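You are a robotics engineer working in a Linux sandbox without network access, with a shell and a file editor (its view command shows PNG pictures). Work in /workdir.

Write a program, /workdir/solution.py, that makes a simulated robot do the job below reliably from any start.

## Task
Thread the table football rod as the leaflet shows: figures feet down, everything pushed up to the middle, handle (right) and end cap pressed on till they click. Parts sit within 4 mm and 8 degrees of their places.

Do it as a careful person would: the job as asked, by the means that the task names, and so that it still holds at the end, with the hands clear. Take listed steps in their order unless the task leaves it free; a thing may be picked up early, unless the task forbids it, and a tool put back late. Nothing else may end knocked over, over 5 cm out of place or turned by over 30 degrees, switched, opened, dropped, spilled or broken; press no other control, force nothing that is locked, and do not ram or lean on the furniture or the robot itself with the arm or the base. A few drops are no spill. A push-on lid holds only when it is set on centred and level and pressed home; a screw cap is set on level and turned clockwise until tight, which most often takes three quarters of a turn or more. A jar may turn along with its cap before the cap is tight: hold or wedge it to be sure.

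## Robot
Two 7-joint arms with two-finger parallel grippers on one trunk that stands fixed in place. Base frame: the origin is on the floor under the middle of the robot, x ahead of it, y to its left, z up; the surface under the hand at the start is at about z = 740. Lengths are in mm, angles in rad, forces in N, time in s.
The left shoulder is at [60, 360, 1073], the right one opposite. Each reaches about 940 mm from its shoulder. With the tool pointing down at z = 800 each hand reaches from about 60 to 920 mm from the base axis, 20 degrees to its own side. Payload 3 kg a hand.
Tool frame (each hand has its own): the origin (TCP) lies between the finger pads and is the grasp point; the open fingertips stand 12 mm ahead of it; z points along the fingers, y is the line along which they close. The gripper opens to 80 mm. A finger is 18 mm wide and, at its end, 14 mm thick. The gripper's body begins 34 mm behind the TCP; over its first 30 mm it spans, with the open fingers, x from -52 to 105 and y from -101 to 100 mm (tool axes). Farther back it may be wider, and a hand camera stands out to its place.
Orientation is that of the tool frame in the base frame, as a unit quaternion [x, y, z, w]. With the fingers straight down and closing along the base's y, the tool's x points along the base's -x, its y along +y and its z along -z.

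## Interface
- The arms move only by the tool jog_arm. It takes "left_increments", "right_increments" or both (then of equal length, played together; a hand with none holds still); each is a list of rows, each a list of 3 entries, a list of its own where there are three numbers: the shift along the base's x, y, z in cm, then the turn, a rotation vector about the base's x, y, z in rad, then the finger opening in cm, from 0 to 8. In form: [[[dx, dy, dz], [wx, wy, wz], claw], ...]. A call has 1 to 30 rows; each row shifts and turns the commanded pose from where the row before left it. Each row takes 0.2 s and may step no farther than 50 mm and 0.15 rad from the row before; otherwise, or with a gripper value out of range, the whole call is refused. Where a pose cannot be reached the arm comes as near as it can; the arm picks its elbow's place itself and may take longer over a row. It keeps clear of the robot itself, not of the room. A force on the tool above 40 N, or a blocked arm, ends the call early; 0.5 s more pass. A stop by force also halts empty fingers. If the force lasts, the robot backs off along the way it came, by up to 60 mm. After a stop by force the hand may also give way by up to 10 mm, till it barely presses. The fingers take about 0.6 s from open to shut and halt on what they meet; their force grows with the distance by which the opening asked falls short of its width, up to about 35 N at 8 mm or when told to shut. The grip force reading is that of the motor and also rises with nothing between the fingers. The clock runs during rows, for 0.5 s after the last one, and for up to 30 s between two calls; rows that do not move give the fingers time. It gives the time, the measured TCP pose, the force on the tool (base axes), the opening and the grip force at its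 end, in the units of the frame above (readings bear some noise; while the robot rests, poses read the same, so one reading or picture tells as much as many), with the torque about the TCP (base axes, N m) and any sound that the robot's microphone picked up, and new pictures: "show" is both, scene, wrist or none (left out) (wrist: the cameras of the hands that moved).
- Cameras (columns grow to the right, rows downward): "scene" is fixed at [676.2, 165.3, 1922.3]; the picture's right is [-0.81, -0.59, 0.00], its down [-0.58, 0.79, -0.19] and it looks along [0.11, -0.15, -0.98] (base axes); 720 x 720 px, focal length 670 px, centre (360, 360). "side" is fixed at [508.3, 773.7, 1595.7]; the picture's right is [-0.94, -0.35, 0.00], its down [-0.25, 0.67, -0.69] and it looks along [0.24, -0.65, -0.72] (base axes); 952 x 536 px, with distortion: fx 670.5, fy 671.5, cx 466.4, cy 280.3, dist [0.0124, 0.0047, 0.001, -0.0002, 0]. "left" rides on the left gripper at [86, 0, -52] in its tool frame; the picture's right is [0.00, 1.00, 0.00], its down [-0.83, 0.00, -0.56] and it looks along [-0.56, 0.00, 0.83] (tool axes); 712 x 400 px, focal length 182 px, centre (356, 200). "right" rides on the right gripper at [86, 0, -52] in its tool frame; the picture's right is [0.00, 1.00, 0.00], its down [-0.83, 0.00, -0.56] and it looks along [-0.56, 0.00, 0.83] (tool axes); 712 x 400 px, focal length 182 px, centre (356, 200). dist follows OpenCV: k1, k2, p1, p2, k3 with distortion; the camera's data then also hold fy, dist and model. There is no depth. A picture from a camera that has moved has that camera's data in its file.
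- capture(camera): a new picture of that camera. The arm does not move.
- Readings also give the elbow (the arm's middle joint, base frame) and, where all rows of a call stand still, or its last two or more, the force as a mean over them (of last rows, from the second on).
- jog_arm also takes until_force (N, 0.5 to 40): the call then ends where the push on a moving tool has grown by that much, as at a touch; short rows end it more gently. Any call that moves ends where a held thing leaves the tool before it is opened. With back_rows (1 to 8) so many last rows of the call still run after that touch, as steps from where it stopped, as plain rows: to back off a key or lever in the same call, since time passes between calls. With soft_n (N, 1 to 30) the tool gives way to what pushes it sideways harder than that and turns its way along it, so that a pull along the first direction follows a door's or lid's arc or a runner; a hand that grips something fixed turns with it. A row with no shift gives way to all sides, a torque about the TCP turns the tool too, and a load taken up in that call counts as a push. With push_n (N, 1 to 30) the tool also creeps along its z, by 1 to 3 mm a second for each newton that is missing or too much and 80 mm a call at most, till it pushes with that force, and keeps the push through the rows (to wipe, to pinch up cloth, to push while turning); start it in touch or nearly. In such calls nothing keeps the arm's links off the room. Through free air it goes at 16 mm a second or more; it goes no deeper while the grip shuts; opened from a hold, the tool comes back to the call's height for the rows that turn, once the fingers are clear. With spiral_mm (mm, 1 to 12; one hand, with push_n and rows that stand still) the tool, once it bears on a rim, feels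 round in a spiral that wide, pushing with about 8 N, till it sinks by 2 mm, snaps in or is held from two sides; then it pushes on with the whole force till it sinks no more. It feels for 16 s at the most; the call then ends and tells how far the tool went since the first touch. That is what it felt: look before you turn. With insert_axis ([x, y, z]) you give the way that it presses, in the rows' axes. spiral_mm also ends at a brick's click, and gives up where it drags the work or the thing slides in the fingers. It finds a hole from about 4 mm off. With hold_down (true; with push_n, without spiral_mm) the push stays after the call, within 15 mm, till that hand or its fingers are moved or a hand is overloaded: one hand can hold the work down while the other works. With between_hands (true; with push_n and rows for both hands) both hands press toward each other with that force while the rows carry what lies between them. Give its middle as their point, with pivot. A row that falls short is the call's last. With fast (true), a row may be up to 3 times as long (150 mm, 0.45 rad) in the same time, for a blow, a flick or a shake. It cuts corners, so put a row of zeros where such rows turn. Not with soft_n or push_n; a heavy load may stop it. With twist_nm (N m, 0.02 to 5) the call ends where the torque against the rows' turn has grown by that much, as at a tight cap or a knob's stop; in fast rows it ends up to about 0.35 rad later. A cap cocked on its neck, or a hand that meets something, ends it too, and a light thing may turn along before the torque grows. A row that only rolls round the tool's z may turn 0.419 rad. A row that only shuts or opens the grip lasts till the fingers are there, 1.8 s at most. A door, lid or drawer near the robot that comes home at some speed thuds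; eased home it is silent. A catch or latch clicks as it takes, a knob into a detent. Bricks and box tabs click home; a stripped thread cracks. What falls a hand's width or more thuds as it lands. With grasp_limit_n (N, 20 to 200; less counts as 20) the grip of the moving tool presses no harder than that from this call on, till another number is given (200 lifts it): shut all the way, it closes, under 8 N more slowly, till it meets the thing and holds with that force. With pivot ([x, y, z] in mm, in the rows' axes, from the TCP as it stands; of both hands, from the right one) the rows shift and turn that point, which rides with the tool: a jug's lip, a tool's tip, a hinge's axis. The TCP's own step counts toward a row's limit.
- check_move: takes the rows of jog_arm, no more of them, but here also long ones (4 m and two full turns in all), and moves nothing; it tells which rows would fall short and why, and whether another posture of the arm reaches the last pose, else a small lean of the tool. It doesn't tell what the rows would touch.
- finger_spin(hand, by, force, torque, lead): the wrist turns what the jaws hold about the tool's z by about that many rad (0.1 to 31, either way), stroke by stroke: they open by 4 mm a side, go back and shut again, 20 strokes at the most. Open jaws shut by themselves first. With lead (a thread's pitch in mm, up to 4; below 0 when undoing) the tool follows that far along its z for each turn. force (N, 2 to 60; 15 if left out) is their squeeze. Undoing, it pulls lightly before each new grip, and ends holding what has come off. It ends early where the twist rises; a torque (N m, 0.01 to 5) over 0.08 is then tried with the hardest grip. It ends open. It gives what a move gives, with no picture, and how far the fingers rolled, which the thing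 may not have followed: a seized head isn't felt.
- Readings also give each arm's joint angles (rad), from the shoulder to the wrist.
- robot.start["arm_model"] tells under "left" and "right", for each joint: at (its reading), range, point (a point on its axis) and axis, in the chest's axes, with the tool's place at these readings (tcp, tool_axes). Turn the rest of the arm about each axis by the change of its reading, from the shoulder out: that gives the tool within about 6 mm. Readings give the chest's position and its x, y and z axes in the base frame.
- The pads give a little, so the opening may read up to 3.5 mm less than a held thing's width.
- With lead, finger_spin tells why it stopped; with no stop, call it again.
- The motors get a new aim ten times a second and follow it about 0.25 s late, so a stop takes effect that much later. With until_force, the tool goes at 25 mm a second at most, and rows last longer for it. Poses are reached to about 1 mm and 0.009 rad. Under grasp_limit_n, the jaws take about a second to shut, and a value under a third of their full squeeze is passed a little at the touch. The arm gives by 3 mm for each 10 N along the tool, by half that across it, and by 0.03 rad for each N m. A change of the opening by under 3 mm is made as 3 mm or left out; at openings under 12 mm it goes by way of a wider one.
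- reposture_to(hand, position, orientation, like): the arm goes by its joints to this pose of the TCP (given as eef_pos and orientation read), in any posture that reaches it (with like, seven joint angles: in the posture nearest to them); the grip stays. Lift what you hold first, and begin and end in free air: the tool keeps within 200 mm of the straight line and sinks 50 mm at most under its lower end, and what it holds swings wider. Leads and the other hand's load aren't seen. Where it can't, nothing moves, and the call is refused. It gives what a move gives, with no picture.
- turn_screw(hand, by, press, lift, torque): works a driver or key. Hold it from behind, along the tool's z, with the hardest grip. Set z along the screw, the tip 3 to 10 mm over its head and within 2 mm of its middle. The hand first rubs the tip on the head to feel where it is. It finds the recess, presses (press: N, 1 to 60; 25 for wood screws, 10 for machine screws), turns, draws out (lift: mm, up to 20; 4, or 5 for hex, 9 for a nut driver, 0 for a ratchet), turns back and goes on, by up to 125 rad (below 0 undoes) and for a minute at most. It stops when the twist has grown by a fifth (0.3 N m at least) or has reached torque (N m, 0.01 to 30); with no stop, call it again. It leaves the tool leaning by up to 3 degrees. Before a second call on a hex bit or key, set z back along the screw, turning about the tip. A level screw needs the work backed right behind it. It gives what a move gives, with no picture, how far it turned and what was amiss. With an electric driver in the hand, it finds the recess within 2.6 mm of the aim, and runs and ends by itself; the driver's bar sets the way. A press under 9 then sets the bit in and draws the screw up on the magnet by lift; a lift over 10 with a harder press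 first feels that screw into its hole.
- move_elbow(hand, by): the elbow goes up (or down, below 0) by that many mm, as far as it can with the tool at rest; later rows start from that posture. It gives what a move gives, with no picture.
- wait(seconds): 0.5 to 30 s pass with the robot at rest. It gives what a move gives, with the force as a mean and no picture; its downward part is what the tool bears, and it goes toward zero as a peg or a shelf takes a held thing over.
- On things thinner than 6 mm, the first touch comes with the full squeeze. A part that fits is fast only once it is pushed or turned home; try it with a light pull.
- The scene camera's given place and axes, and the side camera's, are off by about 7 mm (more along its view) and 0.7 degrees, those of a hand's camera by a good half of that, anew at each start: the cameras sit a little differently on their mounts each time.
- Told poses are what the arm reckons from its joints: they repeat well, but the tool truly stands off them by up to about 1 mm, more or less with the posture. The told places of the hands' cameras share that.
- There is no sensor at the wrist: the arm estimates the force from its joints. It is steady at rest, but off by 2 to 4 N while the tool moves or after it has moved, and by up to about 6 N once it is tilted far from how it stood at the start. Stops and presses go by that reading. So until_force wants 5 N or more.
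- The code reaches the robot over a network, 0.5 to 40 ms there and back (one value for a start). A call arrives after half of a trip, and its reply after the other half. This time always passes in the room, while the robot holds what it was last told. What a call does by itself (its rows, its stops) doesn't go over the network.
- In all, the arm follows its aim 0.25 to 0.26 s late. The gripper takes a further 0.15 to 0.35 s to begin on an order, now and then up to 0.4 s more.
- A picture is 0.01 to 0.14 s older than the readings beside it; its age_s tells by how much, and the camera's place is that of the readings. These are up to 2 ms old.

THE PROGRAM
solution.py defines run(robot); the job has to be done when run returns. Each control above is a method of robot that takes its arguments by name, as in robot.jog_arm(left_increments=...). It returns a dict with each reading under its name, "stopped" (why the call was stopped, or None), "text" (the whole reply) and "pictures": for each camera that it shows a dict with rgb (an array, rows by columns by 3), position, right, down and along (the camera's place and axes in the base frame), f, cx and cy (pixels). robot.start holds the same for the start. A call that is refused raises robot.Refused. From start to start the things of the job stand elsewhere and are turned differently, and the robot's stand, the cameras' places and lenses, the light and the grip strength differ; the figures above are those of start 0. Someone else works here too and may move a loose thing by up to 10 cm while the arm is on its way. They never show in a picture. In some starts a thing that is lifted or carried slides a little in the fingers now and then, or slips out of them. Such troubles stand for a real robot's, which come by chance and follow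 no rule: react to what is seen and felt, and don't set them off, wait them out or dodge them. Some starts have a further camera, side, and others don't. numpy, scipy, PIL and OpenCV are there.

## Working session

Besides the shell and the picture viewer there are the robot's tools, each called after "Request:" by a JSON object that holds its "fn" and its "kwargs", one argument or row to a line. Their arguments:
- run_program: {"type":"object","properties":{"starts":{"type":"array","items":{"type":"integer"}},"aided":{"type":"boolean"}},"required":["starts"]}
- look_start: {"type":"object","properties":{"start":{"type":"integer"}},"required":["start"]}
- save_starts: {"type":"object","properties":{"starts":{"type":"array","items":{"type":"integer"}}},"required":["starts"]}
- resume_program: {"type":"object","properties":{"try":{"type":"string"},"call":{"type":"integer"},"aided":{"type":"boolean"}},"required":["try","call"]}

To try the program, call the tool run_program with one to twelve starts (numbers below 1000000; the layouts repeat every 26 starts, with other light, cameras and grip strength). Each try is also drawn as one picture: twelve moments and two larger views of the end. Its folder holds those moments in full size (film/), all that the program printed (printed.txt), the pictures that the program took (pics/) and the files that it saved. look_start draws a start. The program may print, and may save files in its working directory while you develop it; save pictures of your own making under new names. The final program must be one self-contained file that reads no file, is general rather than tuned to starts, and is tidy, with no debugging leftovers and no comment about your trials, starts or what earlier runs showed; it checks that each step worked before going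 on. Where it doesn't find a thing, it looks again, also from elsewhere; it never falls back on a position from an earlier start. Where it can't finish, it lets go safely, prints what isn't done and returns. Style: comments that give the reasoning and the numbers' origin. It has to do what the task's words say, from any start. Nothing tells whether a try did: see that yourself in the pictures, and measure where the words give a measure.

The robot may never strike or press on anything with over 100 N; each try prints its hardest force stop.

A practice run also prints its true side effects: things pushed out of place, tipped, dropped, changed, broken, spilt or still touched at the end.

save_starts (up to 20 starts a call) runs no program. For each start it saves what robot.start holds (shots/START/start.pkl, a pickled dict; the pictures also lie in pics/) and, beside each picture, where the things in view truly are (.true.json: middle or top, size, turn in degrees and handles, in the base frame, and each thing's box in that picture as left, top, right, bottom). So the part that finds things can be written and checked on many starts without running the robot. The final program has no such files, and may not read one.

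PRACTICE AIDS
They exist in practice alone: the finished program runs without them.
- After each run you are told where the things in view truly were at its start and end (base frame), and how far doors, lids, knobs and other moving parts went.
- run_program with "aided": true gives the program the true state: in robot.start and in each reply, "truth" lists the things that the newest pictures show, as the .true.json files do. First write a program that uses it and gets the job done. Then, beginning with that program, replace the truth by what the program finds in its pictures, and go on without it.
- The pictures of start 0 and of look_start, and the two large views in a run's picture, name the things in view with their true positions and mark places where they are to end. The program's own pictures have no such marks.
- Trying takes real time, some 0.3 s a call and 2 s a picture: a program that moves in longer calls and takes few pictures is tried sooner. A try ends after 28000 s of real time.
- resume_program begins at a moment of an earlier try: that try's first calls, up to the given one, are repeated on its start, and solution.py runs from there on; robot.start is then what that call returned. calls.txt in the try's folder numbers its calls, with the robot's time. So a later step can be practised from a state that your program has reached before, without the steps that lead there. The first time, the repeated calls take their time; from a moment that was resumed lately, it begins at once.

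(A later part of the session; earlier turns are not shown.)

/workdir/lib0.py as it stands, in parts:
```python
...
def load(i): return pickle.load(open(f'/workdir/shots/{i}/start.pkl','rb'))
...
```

View /workdir/v/a.png

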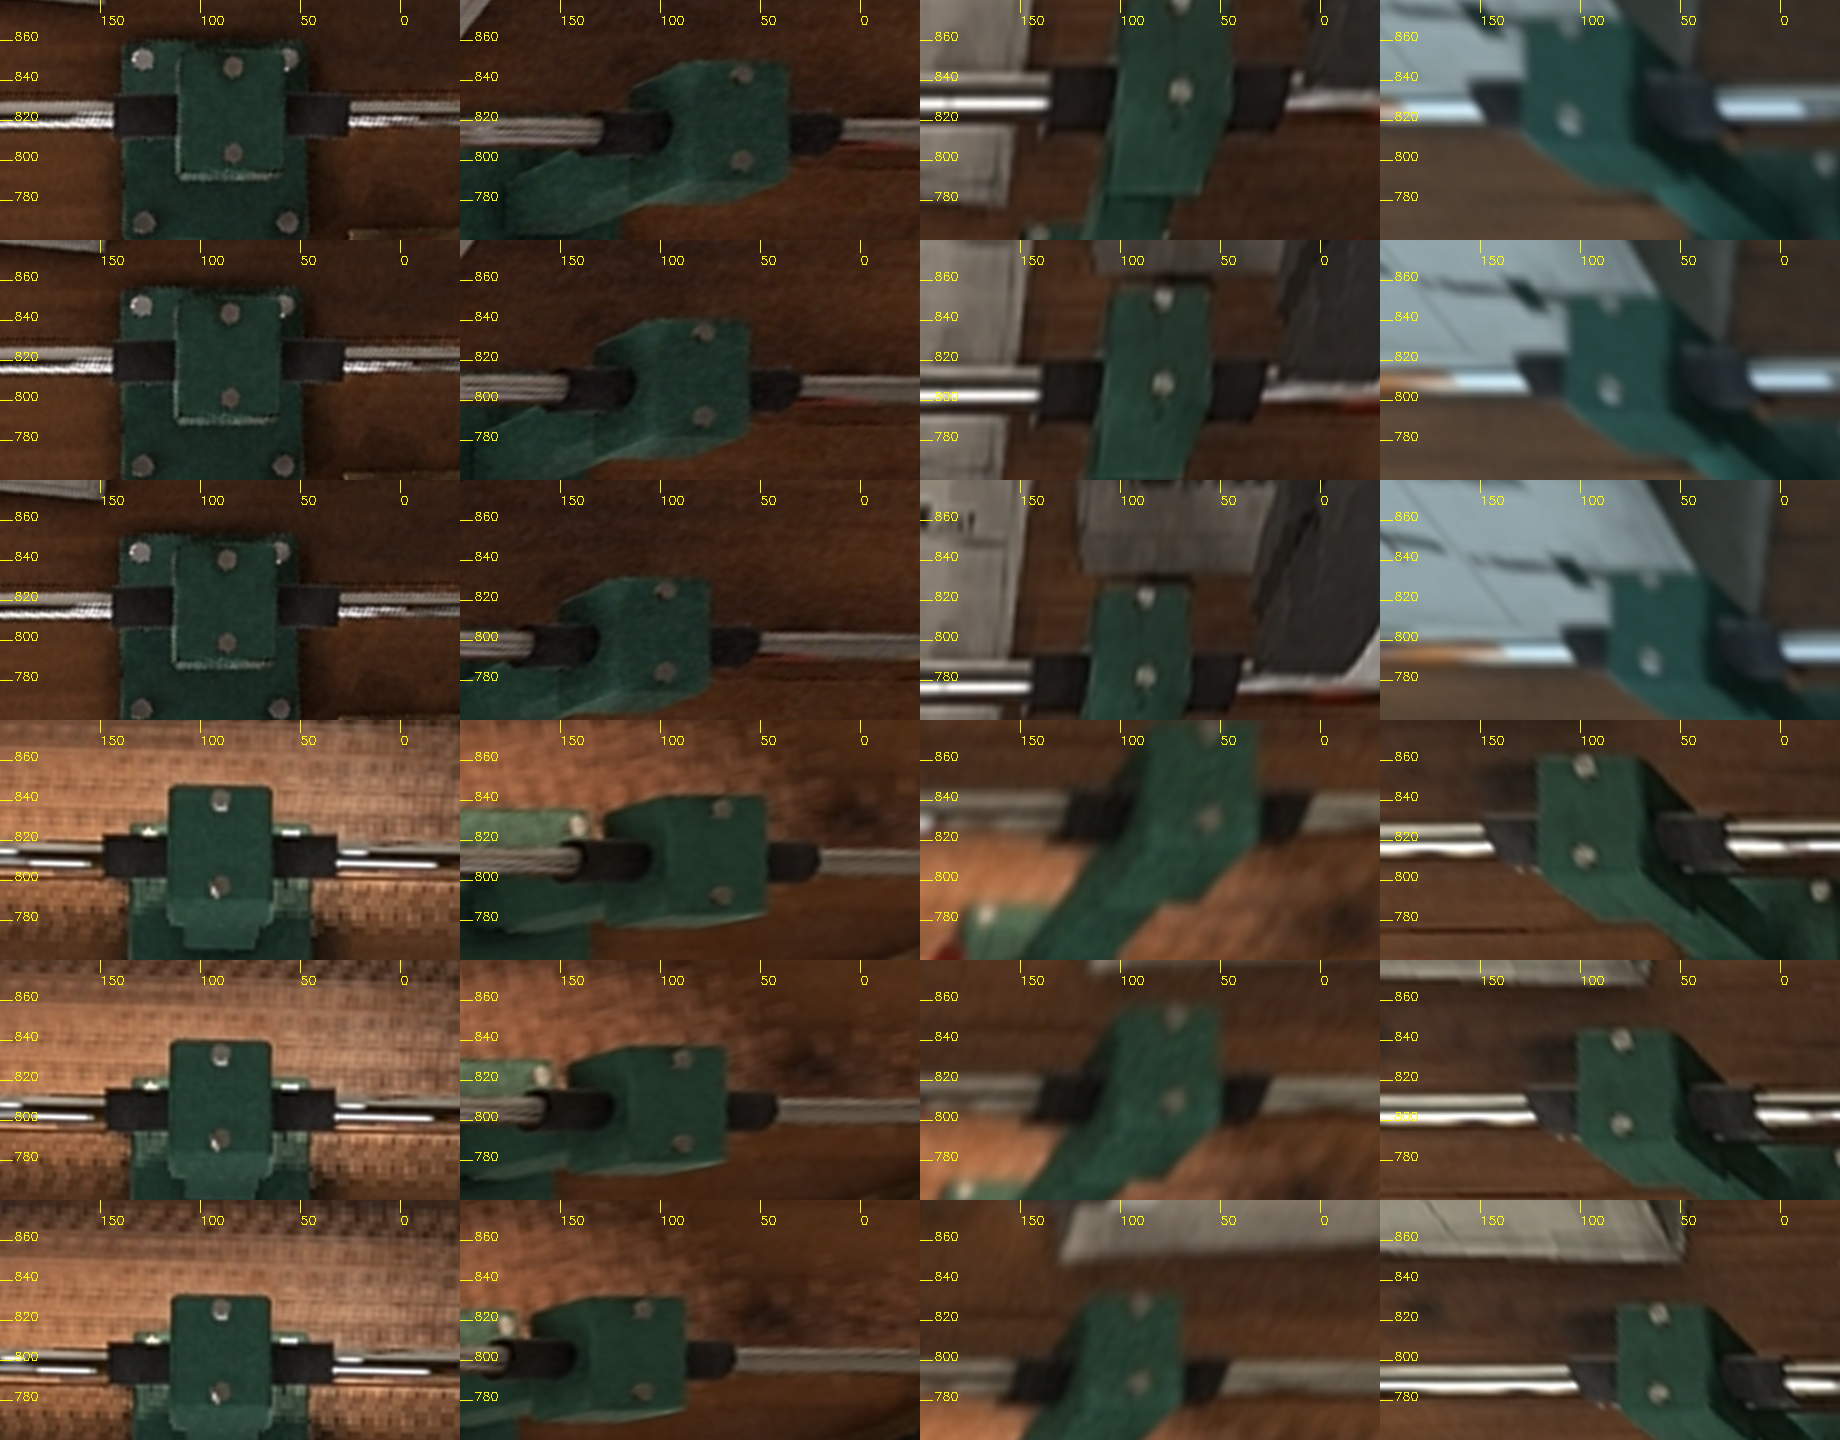

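```bash
cd /workdir; cat > kin.py <<'E'
import numpy as np, pickle
from scipy.spatial.transform import Rotation as Rot
from scipy.optimize import least_squares
d=pickle.load(open('/workdir/shots/0/start.pkl','rb'))
M=d['arm_model']; CH=np.array([0,0,1073.])
def fk(h,q,allp=False):
    m=M[h]; R=np.eye(3); t=np.zeros(3); pts=[];axs=[]
    for i in range(7):
        a=np.array(m['axis'][i]);a=a/np.linalg.norm(a);p=np.array(m['point'][i])
        pts.append(R@p+t+CH);axs.append(R@a)
        Ri=Rot.from_rotvec(a*(q[i]-m['at'][i])).as_matrix()
        t=R@(p-Ri@p)+t;R=R@Ri
    P=R@np.array(m['tcp'])+t+CH; Rt=R@np.array(m['tool_axes']).T
    return (P,Rt,np.array(pts),np.array(axs)) if allp else (P,Rt)
def ik(h,P,R,q0=None,w=0.02):
    m=M[h]; lo,hi=np.array(m['range']).T
    q0=np.array(m['at']) if q0 is None else np.clip(q0,lo+1e-3,hi-1e-3)
    def f(q):
        p,r=fk(h,q)
        return np.r_[p-P,200*Rot.from_matrix(r@R.T).as_rotvec(),w*(q-q0)*10]
    s=least_squares(f,q0,bounds=(lo,hi))
    return s.x,np.linalg.norm(s.fun[:3]),np.linalg.norm(s.fun[3:6])/200
def ori(xdir_deg,pitch=0,roll=0):
    """tool x along azimuth; pitch>0 swings fingers towards -tool x ; roll about tool x"""
    a=np.radians(xdir_deg); x=np.array([np.cos(a),np.sin(a),0]); z=np.array([0,0,-1.]); y=np.cross(z,x)
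    R=np.c_[x,y,z]
    return R@Rot.from_euler('X',roll,degrees=True).as_matrix()@Rot.from_euler('Y',-pitch,degrees=True).as_matrix()
E
python3 - <<'E'
from kin import *
np.set_printoptions(precision=2,suppress=True)
for name,az in [('cam outer',-90),('cam mid',90)]:
  for pitch in [0,15,-15,30,-30]:
   for roll in [0,10,-10,20,-20]:
    R=ori(az,pitch,roll)
    if R[0,2]<-1e-3 or R[1,2]<-1e-3: continue
    out=[]
    q=None
    for y in [-400,-300,-200,-100,-50,0,20]:
        q,e,er=ik('right',np.array([815,y,868.]),R,q)
        out.append(f'{y}:{e:.0f}/{er:.2f}(q4 {q[3]:.2f},q7 {q[6]:.1f})')
    print(name,pitch,roll,R[:,2],' '.join(out))
E
```

```text
cam outer 0 0 [ 0.  0. -1.] -400:0/0.00(q4 1.23,q7 -1.5) -300:0/0.00(q4 1.21,q7 -1.4) -200:0/0.00(q4 1.10,q7 -1.3) -100:0/0.00(q4 0.78,q7 -1.2) -50:4/0.02(q4 0.47,q7 -1.2) 0:14/0.07(q4 0.47,q7 -1.1) 20:19/0.09(q4 0.47,q7 -1.1)
cam outer 0 10 [ 0.17  0.   -0.98] -400:0/0.00(q4 1.45,q7 -1.5) -300:0/0.00(q4 1.44,q7 -1.3) -200:0/0.00(q4 1.35,q7 -1.2) -100:0/0.00(q4 1.14,q7 -1.1) -50:0/0.00(q4 0.97,q7 -1.0) 0:0/0.00(q4 0.60,q7 -1.0) 20:4/0.02(q4 0.47,q7 -1.1)
cam outer 0 20 [ 0.34  0.   -0.94] -400:0/0.00(q4 1.60,q7 -1.4) -300:0/0.00(q4 1.59,q7 -1.2) -200:0/0.00(q4 1.51,q7 -1.0) -100:0/0.00(q4 1.34,q7 -0.9) -50:0/0.00(q4 1.20,q7 -0.9) 0:0/0.00(q4 1.02,q7 -0.8) 20:0/0.00(q4 0.92,q7 -0.8)
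cam outer 15 0 [-0.    0.26 -0.97] -400:0/0.00(q4 1.19,q7 -1.7) -300:0/0.00(q4 1.24,q7 -1.5) -200:0/0.00(q4 1.18,q7 -1.4) -100:0/0.00(q4 0.99,q7 -1.3) -50:0/0.00(q4 0.79,q7 -1.2) 0:4/0.02(q4 0.47,q7 -1.2) 20:8/0.04(q4 0.47,q7 -1.2)
cam outer 15 10 [ 0.17  0.26 -0.95] -400:0/0.00(q4 1.42,q7 -1.7) -300:0/0.00(q4 1.45,q7 -1.5) -200:0/0.00(q4 1.40,q7 -1.4) -100:0/0.00(q4 1.25,q7 -1.2) -50:0/0.00(q4 1.13,q7 -1.2) 0:0/0.00(q4 0.95,q7 -1.1) 20:0/0.00(q4 0.84,q7 -1.1)
cam outer 15 20 [ 0.33  0.26 -0.91] -400:0/0.00(q4 1.58,q7 -1.7) -300:0/0.00(q4 1.61,q7 -1.5) -200:0/0.00(q4 1.55,q7 -1.3) -100:0/0.00(q4 1.42,q7 -1.2) -50:0/0.00(q4 1.32,q7 -1.1) 0:0/0.00(q4 1.18,q7 -1.0) 20:0/0.00(q4 1.10,q7 -1.0)
cam outer 30 0 [-0.    0.5  -0.87] -400:0/0.00(q4 1.12,q7 -1.8) -300:0/0.00(q4 1.22,q7 -1.7) -200:0/0.00(q4 1.22,q7 -1.6) -100:0/0.00(q4 1.10,q7 -1.4) -50:0/0.00(q4 0.97,q7 -1.4) 0:0/0.00(q4 0.76,q7 -1.3) 20:0/0.00(q4 0.57,q7 -1.3)
cam outer 30 10 [ 0.15  0.5  -0.85] -400:0/0.00(q4 1.35,q7 -1.9) -300:0/0.00(q4 1.43,q7 -1.8) -200:0/0.00(q4 1.41,q7 -1.6) -100:0/0.00(q4 1.31,q7 -1.5) -50:0/0.00(q4 1.21,q7 -1.4) 0:0/0.00(q4 1.08,q7 -1.4) 20:0/0.00(q4 1.01,q7 -1.3)
cam outer 30 20 [ 0.3   0.5  -0.81] -400:0/0.00(q4 1.51,q7 -1.9) -300:0/0.00(q4 1.57,q7 -1.8) -200:0/0.00(q4 1.55,q7 -1.6) -100:0/0.00(q4 1.45,q7 -1.5) -50:0/0.00(q4 1.37,q7 -1.4) 0:0/0.00(q4 1.25,q7 -1.4) 20:0/0.00(q4 1.19,q7 -1.3)
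cam mid 0 0 [ 0.  0. -1.] -400:0/0.00(q4 1.23,q7 1.4) -300:0/0.00(q4 1.22,q7 1.6) -200:0/0.00(q4 1.10,q7 1.7) -100:0/0.00(q4 0.78,q7 1.9) -50:4/0.02(q4 0.47,q7 2.0) 0:15/0.07(q4 0.47,q7 2.0) 20:19/0.09(q4 0.47,q7 2.0)
cam mid 0 -10 [ 0.17 -0.   -0.98] -400:0/0.00(q4 1.45,q7 1.4) -300:0/0.00(q4 1.44,q7 1.5) -200:0/0.00(q4 1.35,q7 1.7) -100:0/0.00(q4 1.15,q7 1.8) -50:0/0.00(q4 0.97,q7 1.9) 0:0/0.00(q4 0.61,q7 2.0) 20:4/0.02(q4 0.47,q7 2.1)
cam mid 0 -20 [ 0.34 -0.   -0.94] -400:0/0.00(q4 1.61,q7 1.3) -300:0/0.00(q4 1.60,q7 1.5) -200:0/0.00(q4 1.52,q7 1.6) -100:0/0.00(q4 1.35,q7 1.8) -50:0/0.00(q4 1.22,q7 1.9) 0:0/0.00(q4 1.03,q7 2.0) 20:0/0.00(q4 0.93,q7 2.0)
cam mid -15 0 [ 0.    0.26 -0.97] -400:0/0.00(q4 1.18,q7 1.3) -300:0/0.00(q4 1.23,q7 1.4) -200:0/0.00(q4 1.17,q7 1.6) -100:0/0.00(q4 0.98,q7 1.7) -50:0/0.00(q4 0.79,q7 1.8) 0:4/0.02(q4 0.47,q7 1.9) 20:8/0.04(q4 0.47,q7 2.0)
cam mid -15 -10 [ 0.17  0.26 -0.95] -400:0/0.00(q4 1.41,q7 1.2) -300:0/0.00(q4 1.44,q7 1.3) -200:0/0.00(q4 1.39,q7 1.5) -100:0/0.00(q4 1.25,q7 1.6) -50:0/0.00(q4 1.12,q7 1.7) 0:0/0.00(q4 0.94,q7 1.8) 20:0/0.00(q4 0.84,q7 1.8)
cam mid -15 -20 [ 0.33  0.26 -0.91] -400:0/0.00(q4 1.56,q7 1.0) -300:0/0.00(q4 1.59,q7 1.1) -200:0/0.00(q4 1.54,q7 1.3) -100:0/0.00(q4 1.41,q7 1.5) -50:0/0.00(q4 1.31,q7 1.6) 0:0/0.00(q4 1.17,q7 1.7) 20:0/0.00(q4 1.10,q7 1.8)
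cam mid -30 0 [ 0.    0.5  -0.87] -400:0/0.00(q4 1.10,q7 1.2) -300:0/0.00(q4 1.20,q7 1.3) -200:0/0.00(q4 1.20,q7 1.4) -100:0/0.00(q4 1.08,q7 1.5) -50:0/0.00(q4 0.96,q7 1.6) 0:0/0.00(q4 0.74,q7 1.7) 20:0/0.00(q4 0.54,q7 1.8)
cam mid -30 -10 [ 0.15  0.5  -0.85] -400:0/0.00(q4 1.32,q7 1.0) -300:0/0.00(q4 1.40,q7 1.1) -200:0/0.00(q4 1.38,q7 1.2) -100:0/0.00(q4 1.28,q7 1.4) -50:0/0.00(q4 1.19,q7 1.5) 0:0/0.00(q4 1.05,q7 1.5) 20:0/0.00(q4 0.98,q7 1.6)
cam mid -30 -20 [ 0.3   0.5  -0.81] -400:0/0.00(q4 1.47,q7 0.8) -300:0/0.00(q4 1.53,q7 0.9) -200:0/0.00(q4 1.51,q7 1.0) -100:0/0.00(q4 1.41,q7 1.2) -50:0/0.00(q4 1.33,q7 1.3) 0:0/0.00(q4 1.22,q7 1.4) 20:0/0.00(q4 1.16,q7 1.4)
```

```bash
cd /workdir; cat > base.py <<'E'
import numpy as np, pickle
from scipy.spatial.transform import Rotation as Rot
def ori(xdir_deg,pitch=0,roll=0):
    a=np.radians(xdir_deg); x=np.array([np.cos(a),np.sin(a),0]); z=np.array([0,0,-1.]); y=np.cross(z,x)
    R=np.c_[x,y,z]
    return R@Rot.from_euler('X',roll,degrees=True).as_matrix()@Rot.from_euler('Y',-pitch,degrees=True).as_matrix()
LOG=[]
class Arm:
    def __init__(s,robot,h):
        s.r=robot;s.h=h;s.take(robot.start);s.g=s.w
    def take(s,o):
        s.o=o;s.p=np.array(o[s.h+'_eef_pos']);s.R=Rot.from_quat(o[s.h+'_orientation']).as_matrix()
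        s.f=np.array(o[s.h+'_contact_force']);s.w=o[s.h+'_gripper_width'];s.t=np.array(o[s.h+'_wrist_torque'])
    def rows(s,p=None,R=None,g=None,step=40,n=1):
        p=s.p if p is None else np.array(p,float);R=s.R if R is None else R
        if g is not None: s.g=g
        d=p-s.p;w=Rot.from_matrix(R@s.R.T).as_rotvec()
        n=int(max(n,np.ceil(np.linalg.norm(d)/step),np.ceil(np.linalg.norm(w)/.13)))
        return [[list(d/n/10),list(w/n),float(np.clip(s.g/10,0,8))]]*n
    def jog(s,rows,tag='',**k):
        o=s.r.jog_arm(**{s.h+'_increments':rows},**k);s.take(o)
        print(f"{tag} t={o['time']:.1f} p={s.p.round(1)} f={s.f} tq={s.t} w={s.w} gf={o[s.h+'_grip_force']} stop={o['stopped']}",[ (k,v) for k,v in o.items() if 'sound' in k or 'heard' in k])
        return o
    def go(s,p=None,R=None,g=None,step=40,n=1,tag='',**k):
        return s.jog(s.rows(p,R,g,step,n),tag,**k)
    def snap(s,tag,cam=None):
        o=s.r.capture(camera=cam or s.h)
        pic=o['pictures'][cam or s.h]
        LOG.append(dict(tag=tag,pic=pic,p=s.p.copy(),R=s.R.copy(),w=s.w,hand=s.h,truth=o.get('truth')))
        return pic
def dump(): pickle.dump(LOG,open('log.pkl','wb'))
E
cat > e1.py <<'E'
def run(robot):
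    import os; print(os.getcwd(), os.listdir('.'))
    print(robot.start.keys()); print(robot.start.get('truth'))
    a=Arm(robot,'right'); b=Arm(robot,'left')
    R=ori(-90)
    o=a.go([640,-300,1000],R); print(o['text']); print(o.keys())
    a.snap('hi')
    a.go([700,-100,900]); a.snap('figs')
    a.go([690,-200,880]); a.snap('mid')
    a.go([680,-250,830]); a.snap('low')
    a.go([680,-330,830]); a.snap('low2')
    a.go([680,-330,920]); a.go([812,-360,920]); a.snap('tip0')
    a.go([812,-360,875]); a.snap('tip1')
    a.go(g=30,n=4); a.snap('tip2')
    a.go(g=0,n=4); a.snap('tip3')
    a.go([812,-360,960],g=80);
    a.go([700,-100,1000]);
    b.go([520,150,1000],ori(180,-40,0)); b.snap('other')
    a.snap('side','side')
    dump()
E
cat base.py e1.py > solution.py
```

```text
(no output)
```

Request:
{"fn": "run_program", "kwargs": {
  "starts": [0],
  "aided": true
}}

```text
start 0: the program ran to its end; ended at 20 s after 24 calls; force stops 0; side effects: none; picture: runs/004_start0/film.png
truly, at the start (base frame, mm): football figure middle [748.0, -19.0, 800.0], turned -89.0 degrees; spacer tube middle [672.0, -64.0, 759.0], turned -89.0 degrees; football figure middle [748.0, -79.0, 800.0], turned -89.0 degrees; nylon washer middle [749.0, -134.0, 763.0], turned -89.0 degrees; buffer spring middle [673.0, -179.0, 758.0], turned -89.0 degrees; nylon washer middle [749.0, -181.0, 763.0], turned -89.0 degrees; rubber bumper middle [674.0, -247.0, 762.0], turned -89.0 degrees; rod bearing middle [675.0, -309.0, 765.0], turned -89.0 degrees; football figure middle [687.0, 93.0, 800.0], turned -107.0 degrees; spacer tube middle [628.0, 159.0, 759.0], turned -107.0 degrees; football figure middle [705.0, 151.0, 800.0], turned -107.0 degrees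; nylon washer middle [721.0, 203.0, 763.0], turned -107.0 degrees; buffer spring middle [662.0, 269.0, 758.0], turned -107.0 degrees; nylon washer middle [735.0, 248.0, 763.0], turned -107.0 degrees; rubber bumper middle [683.0, 334.0, 762.0], turned -107.0 degrees; rod bearing middle [701.0, 393.0, 765.0], turned -107.0 degrees
truly, at the end (base frame, mm): football figure middle [748.0, -19.0, 800.0], turned -89.0 degrees; spacer tube middle [672.0, -64.0, 759.0], turned -89.0 degrees; football figure middle [748.0, -79.0, 800.0], turned -89.0 degrees; nylon washer middle [749.0, -134.0, 763.0], turned -89.0 degrees; buffer spring middle [673.0, -179.0, 758.0], turned -89.0 degrees; nylon washer middle [749.0, -181.0, 763.0], turned -89.0 degrees; rubber bumper middle [674.0, -247.0, 762.0], turned -89.0 degrees; rod bearing middle [675.0, -309.0, 765.0], turned -89.0 degrees; football figure middle [687.0, 93.0, 800.0], turned -107.0 degrees; spacer tube middle [628.0, 159.0, 759.0], turned -107.0 degrees; football figure middle [705.0, 151.0, 800.0], turned -107.0 degrees; nylon washer middle [721.0, 203.0, 763.0], turned -107.0 degrees; buffer spring middle [662.0, 269.0, 758.0], turned -107.0 degrees; nylon washer middle [735.0, 248.0, 763.0], turned -107.0 degrees; rubber bumper middle [683.0, 334.0, 762.0], turned -107.0 degrees; rod bearing middle [701.0, 393.0, 765.0], turned -107.0 degrees
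0 gf=0.0 stop=None []
time: 3.2
left_eef_pos: [507.1, 207.6, 1112.1]
left_orientation: [0.0, 1.0, 0.0, 0.0]
left_contact_force: [-0.2, -0.5, 0.6]
left_wrist_torque: [-0.07, -0.04, -0.08]
left_gripper_width: 80.0
left_grip_force: 0.0
left_joint angles: [0.169, -0.258, 0.147, 2.244, 0.04, 1.154, 0.297]
left_elbow: [55.8, 348.2, 1398.9]
right_eef_pos: [639.2, -299.5, 1000.5]
right_orientation: [-0.707, 0.707, -0.001, -0.001]
right_contact_force: [-1.0, 0.7, 1.2]
right_wrist_torque: [-0.16, -0.17, 0.0]
right_gripper_width: 80.0
right_grip_force: 0.0
right_joint angles: [-0.012, 0.18, 0.12, 2.03, -0.03, 0.934, -1.445]
right_elbow: [196.9, -352.0, 1369.1]
right joints allow a turn about the tool's z of: [3.491, -2.269]
chest position: [0.0, 0.1, 1072.8]
chest axes: [[1.0, 0.0, 0.0001], [0.0, 1.0, 0.0], [-0.0001, 0.0, 1.0]]
dict_keys(['stopped', 'text', 'time', 'left_eef_pos', 'left_orientation', 'left_contact_force', 'left_wrist_torque', 'left_gripper_width', 'left_grip_force', 'left_joint angles', 'left_elbow', 'right_eef_pos', 'right_orientation', 'right_contact_force', 'right_wrist_torque', 'right_gripper_width', 'right_grip_force', 'right_joint angles', 'right_elbow', "right joints allow a turn about the tool's z of", 'chest position', 'chest axes', 'truth', 'pictures'])
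 t=4.9 p=[ 700.5 -100.2  899.8] f=[-0.5 -1.1  1. ] tq=[ 0.06 -0.05  0.  ] w=80.0 gf=0.1 stop=None []
 t=6.1 p=[ 689.9 -200.3  880.8] f=[-1.5  0.6 -0.5] tq=[-0.09 -0.18 -0.07] w=80.0 gf=0.0 stop=None []
 t=7.2 p=[ 680.5 -250.1  828.7] f=[-0.8  0.4  1.6] tq=[-0.07 -0.17 -0.07] w=80.0 gf=0.0 stop=None []
 t=8.1 p=[ 679.4 -328.9  830.7] f=[0.4 1.8 0.4] tq=[-0.27 -0.07 -0.03] w=80.0 gf=0.1 stop=None []
 t=9.3 p=[ 679.9 -331.   919.6] f=[-0.4  1.6  1.4] tq=[-0.22 -0.09 -0.04] w=80.0 gf=0.1 stop=None []
 t=10.6 p=[ 812.8 -359.6  920.3] f=[-0.6  0.6  0.8] tq=[-0.05 -0.09 -0.08] w=80.0 gf=0.1 stop=None []
 t=11.6 p=[ 811.6 -360.2  874.5] f=[-1.2  0.7  2.3] tq=[-0.08 -0.09 -0.09] w=80.0 gf=0.0 stop=None []
 t=13.3 p=[ 811.7 -360.1  874.7] f=[-1.   1.   1.8] tq=[-0.12 -0.07 -0.09] w=30.4 gf=0.1 stop=None []
 t=15.1 p=[ 811.7 -360.1  874.8] f=[-1.   0.9  1.8] tq=[-0.12 -0.07 -0.09] w=0.0 gf=24.7 stop=None []
 t=16.2 p=[ 811.4 -360.2  959.8] f=[-1.2 -0.2  0.8] tq=[-0.01 -0.2  -0.14] w=79.7 gf=0.0 stop=None []
 t=18.3 p=[ 700.2 -100.9 1000.5] f=[0.5 0.7 0.8] tq=[-0.09  0.    0.02] w=79.7 gf=0.0 stop=None []
 t=20.2 p=[519.3 149.9 998.7] f=[ 1.5 -0.6 -0.2] tq=[-0.16  0.02 -0.25] w=80.0 gf=0.1 stop=None []
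```

```bash
cd /workdir; ls runs/004_start0 runs/004_start0/pics; head -c 600 runs/004_start0/printed.txt; head -5 runs/004_start0/calls.txt; cat > mont.py <<'E'
import sys,pickle,cv2,numpy as np
def mont(ims,tags,cols,out,s=1.):
    h=max(i.shape[0] for i in ims);w=max(i.shape[1] for i in ims);T=[]
    for im,t in zip(ims,tags):
        c=np.zeros((h,w,3),np.uint8);c[:im.shape[0],:im.shape[1]]=im
        c=cv2.resize(c,None,fx=s,fy=s,interpolation=cv2.INTER_CUBIC if s>1 else cv2.INTER_AREA)
        cv2.putText(c,str(t),(4,16),0,.55,(255,255,0),1);T.append(c)
    while len(T)%cols:T.append(T[0]*0)
    cv2.imwrite(out,np.vstack([np.hstack(T[i:i+cols]) for i in range(0,len(T),cols)])[...,::-1])
if __name__=='__main__':
    L=pickle.load(open(sys.argv[1]+'/log.pkl','rb'))
    idx=eval(sys.argv[2]) if len(sys.argv)>2 else range(len(L))
    mont([L[i]['pic']['rgb'] for i in idx],[f"{i} {L[i]['tag']}" for i in idx],int(sys.argv[3]) if len(sys.argv)>3 else 2,'/workdir/v/a.png',float(sys.argv[4]) if len(sys.argv)>4 else 1.)
E
python3 mont.py runs/004_start0 'range(10)' 2 1.15
```

```text
runs/004_start0:
calls.txt
film
film.png
log.pkl
pics
printed.txt
solution.py

runs/004_start0/pics:
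000_left.json
000_left.png
000_right.json
000_right.png
000_scene.json
000_scene.png
000_side.json
000_side.png
002_right.json
002_right.png
004_right.json
004_right.png
007_right.json
007_right.png
009_right.json
009_right.png
011_right.json
011_right.png
014_right.json
014_right.png
017_right.json
017_right.png
019_right.json
019_right.png
021_right.json
021_right.png
026_left.json
026_left.png
027_side.json
027_side.png
/workdir/runs/004_start0 ['.link', 'solution.py', 'printed.txt', 'pics']
dict_keys(['stopped', 'text', 'time', 'left_eef_pos', 'left_orientation', 'left_contact_force', 'left_wrist_torque', 'left_gripper_width', 'left_grip_force', 'left_joint angles', 'left_elbow', 'right_eef_pos', 'right_orientation', 'right_contact_force', 'right_wrist_torque', 'right_gripper_width', 'right_grip_force', 'right_joint angles', 'right_elbow', 'chest position', 'chest axes', 'truth', 'pictures', 'arm_model'])
[{'name': 'football figure', 'centre': [748.0, -19.0, 800.0], 'size': [24.0, 26.0, 104.0], 'yaw': -89.0,1 3.2 s jog_arm
2 3.2 s capture
3 4.9 s jog_arm
4 4.9 s capture
5 6.1 s jog_arm
```

View /workdir/v/a.png

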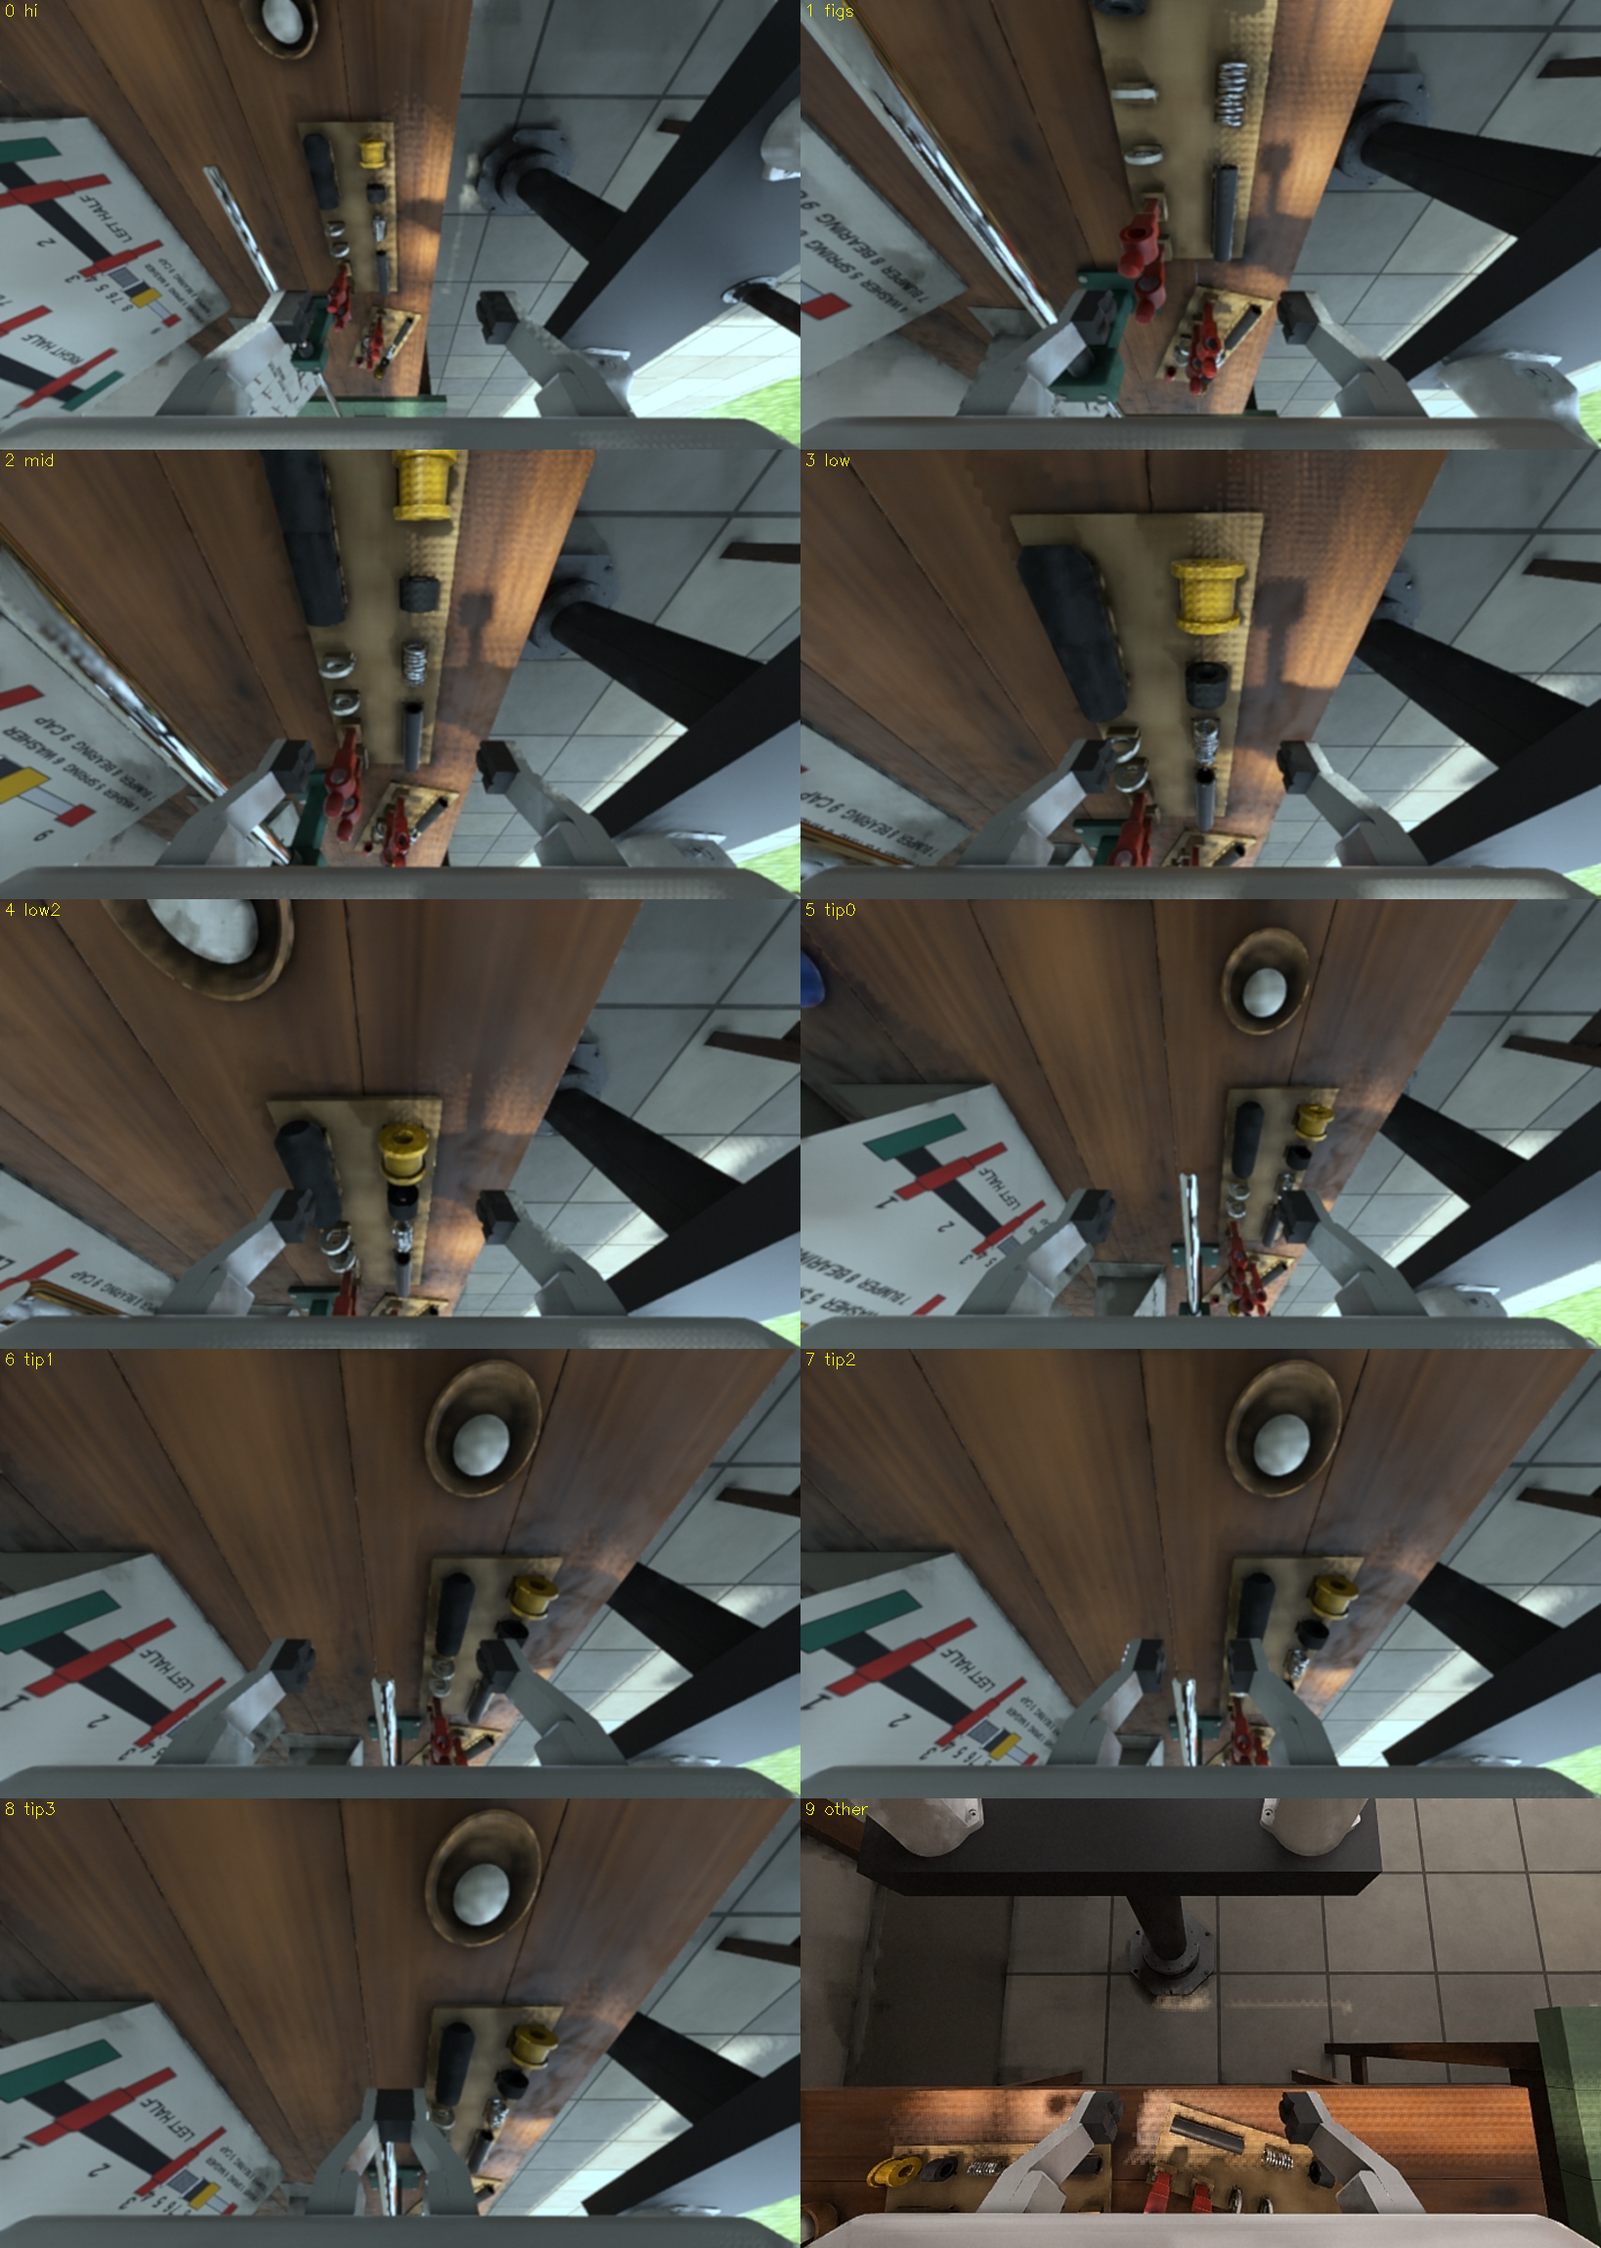

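```bash
cd /workdir; python3 - <<'E'
import pickle,cv2,numpy as np
from mont import mont
L=pickle.load(open('runs/004_start0/log.pkl','rb'))
ims=[L[10]['pic']['rgb'][0:330,420:860]]
r=lambda im,s:cv2.resize(im,None,fx=s,fy=s,interpolation=cv2.INTER_CUBIC)
ims=[r(ims[0],1.8), r(L[1]['pic']['rgb'][60:300,240:420],3),r(L[4]['pic']['rgb'][170:370,230:400],3.6),r(cv2.imread('shots/25/pics/000_side.png')[0:240,520:780,::-1],3)]
mont(ims,'abcd',2,'v/a.png')
E
```

```text
(no output)
```

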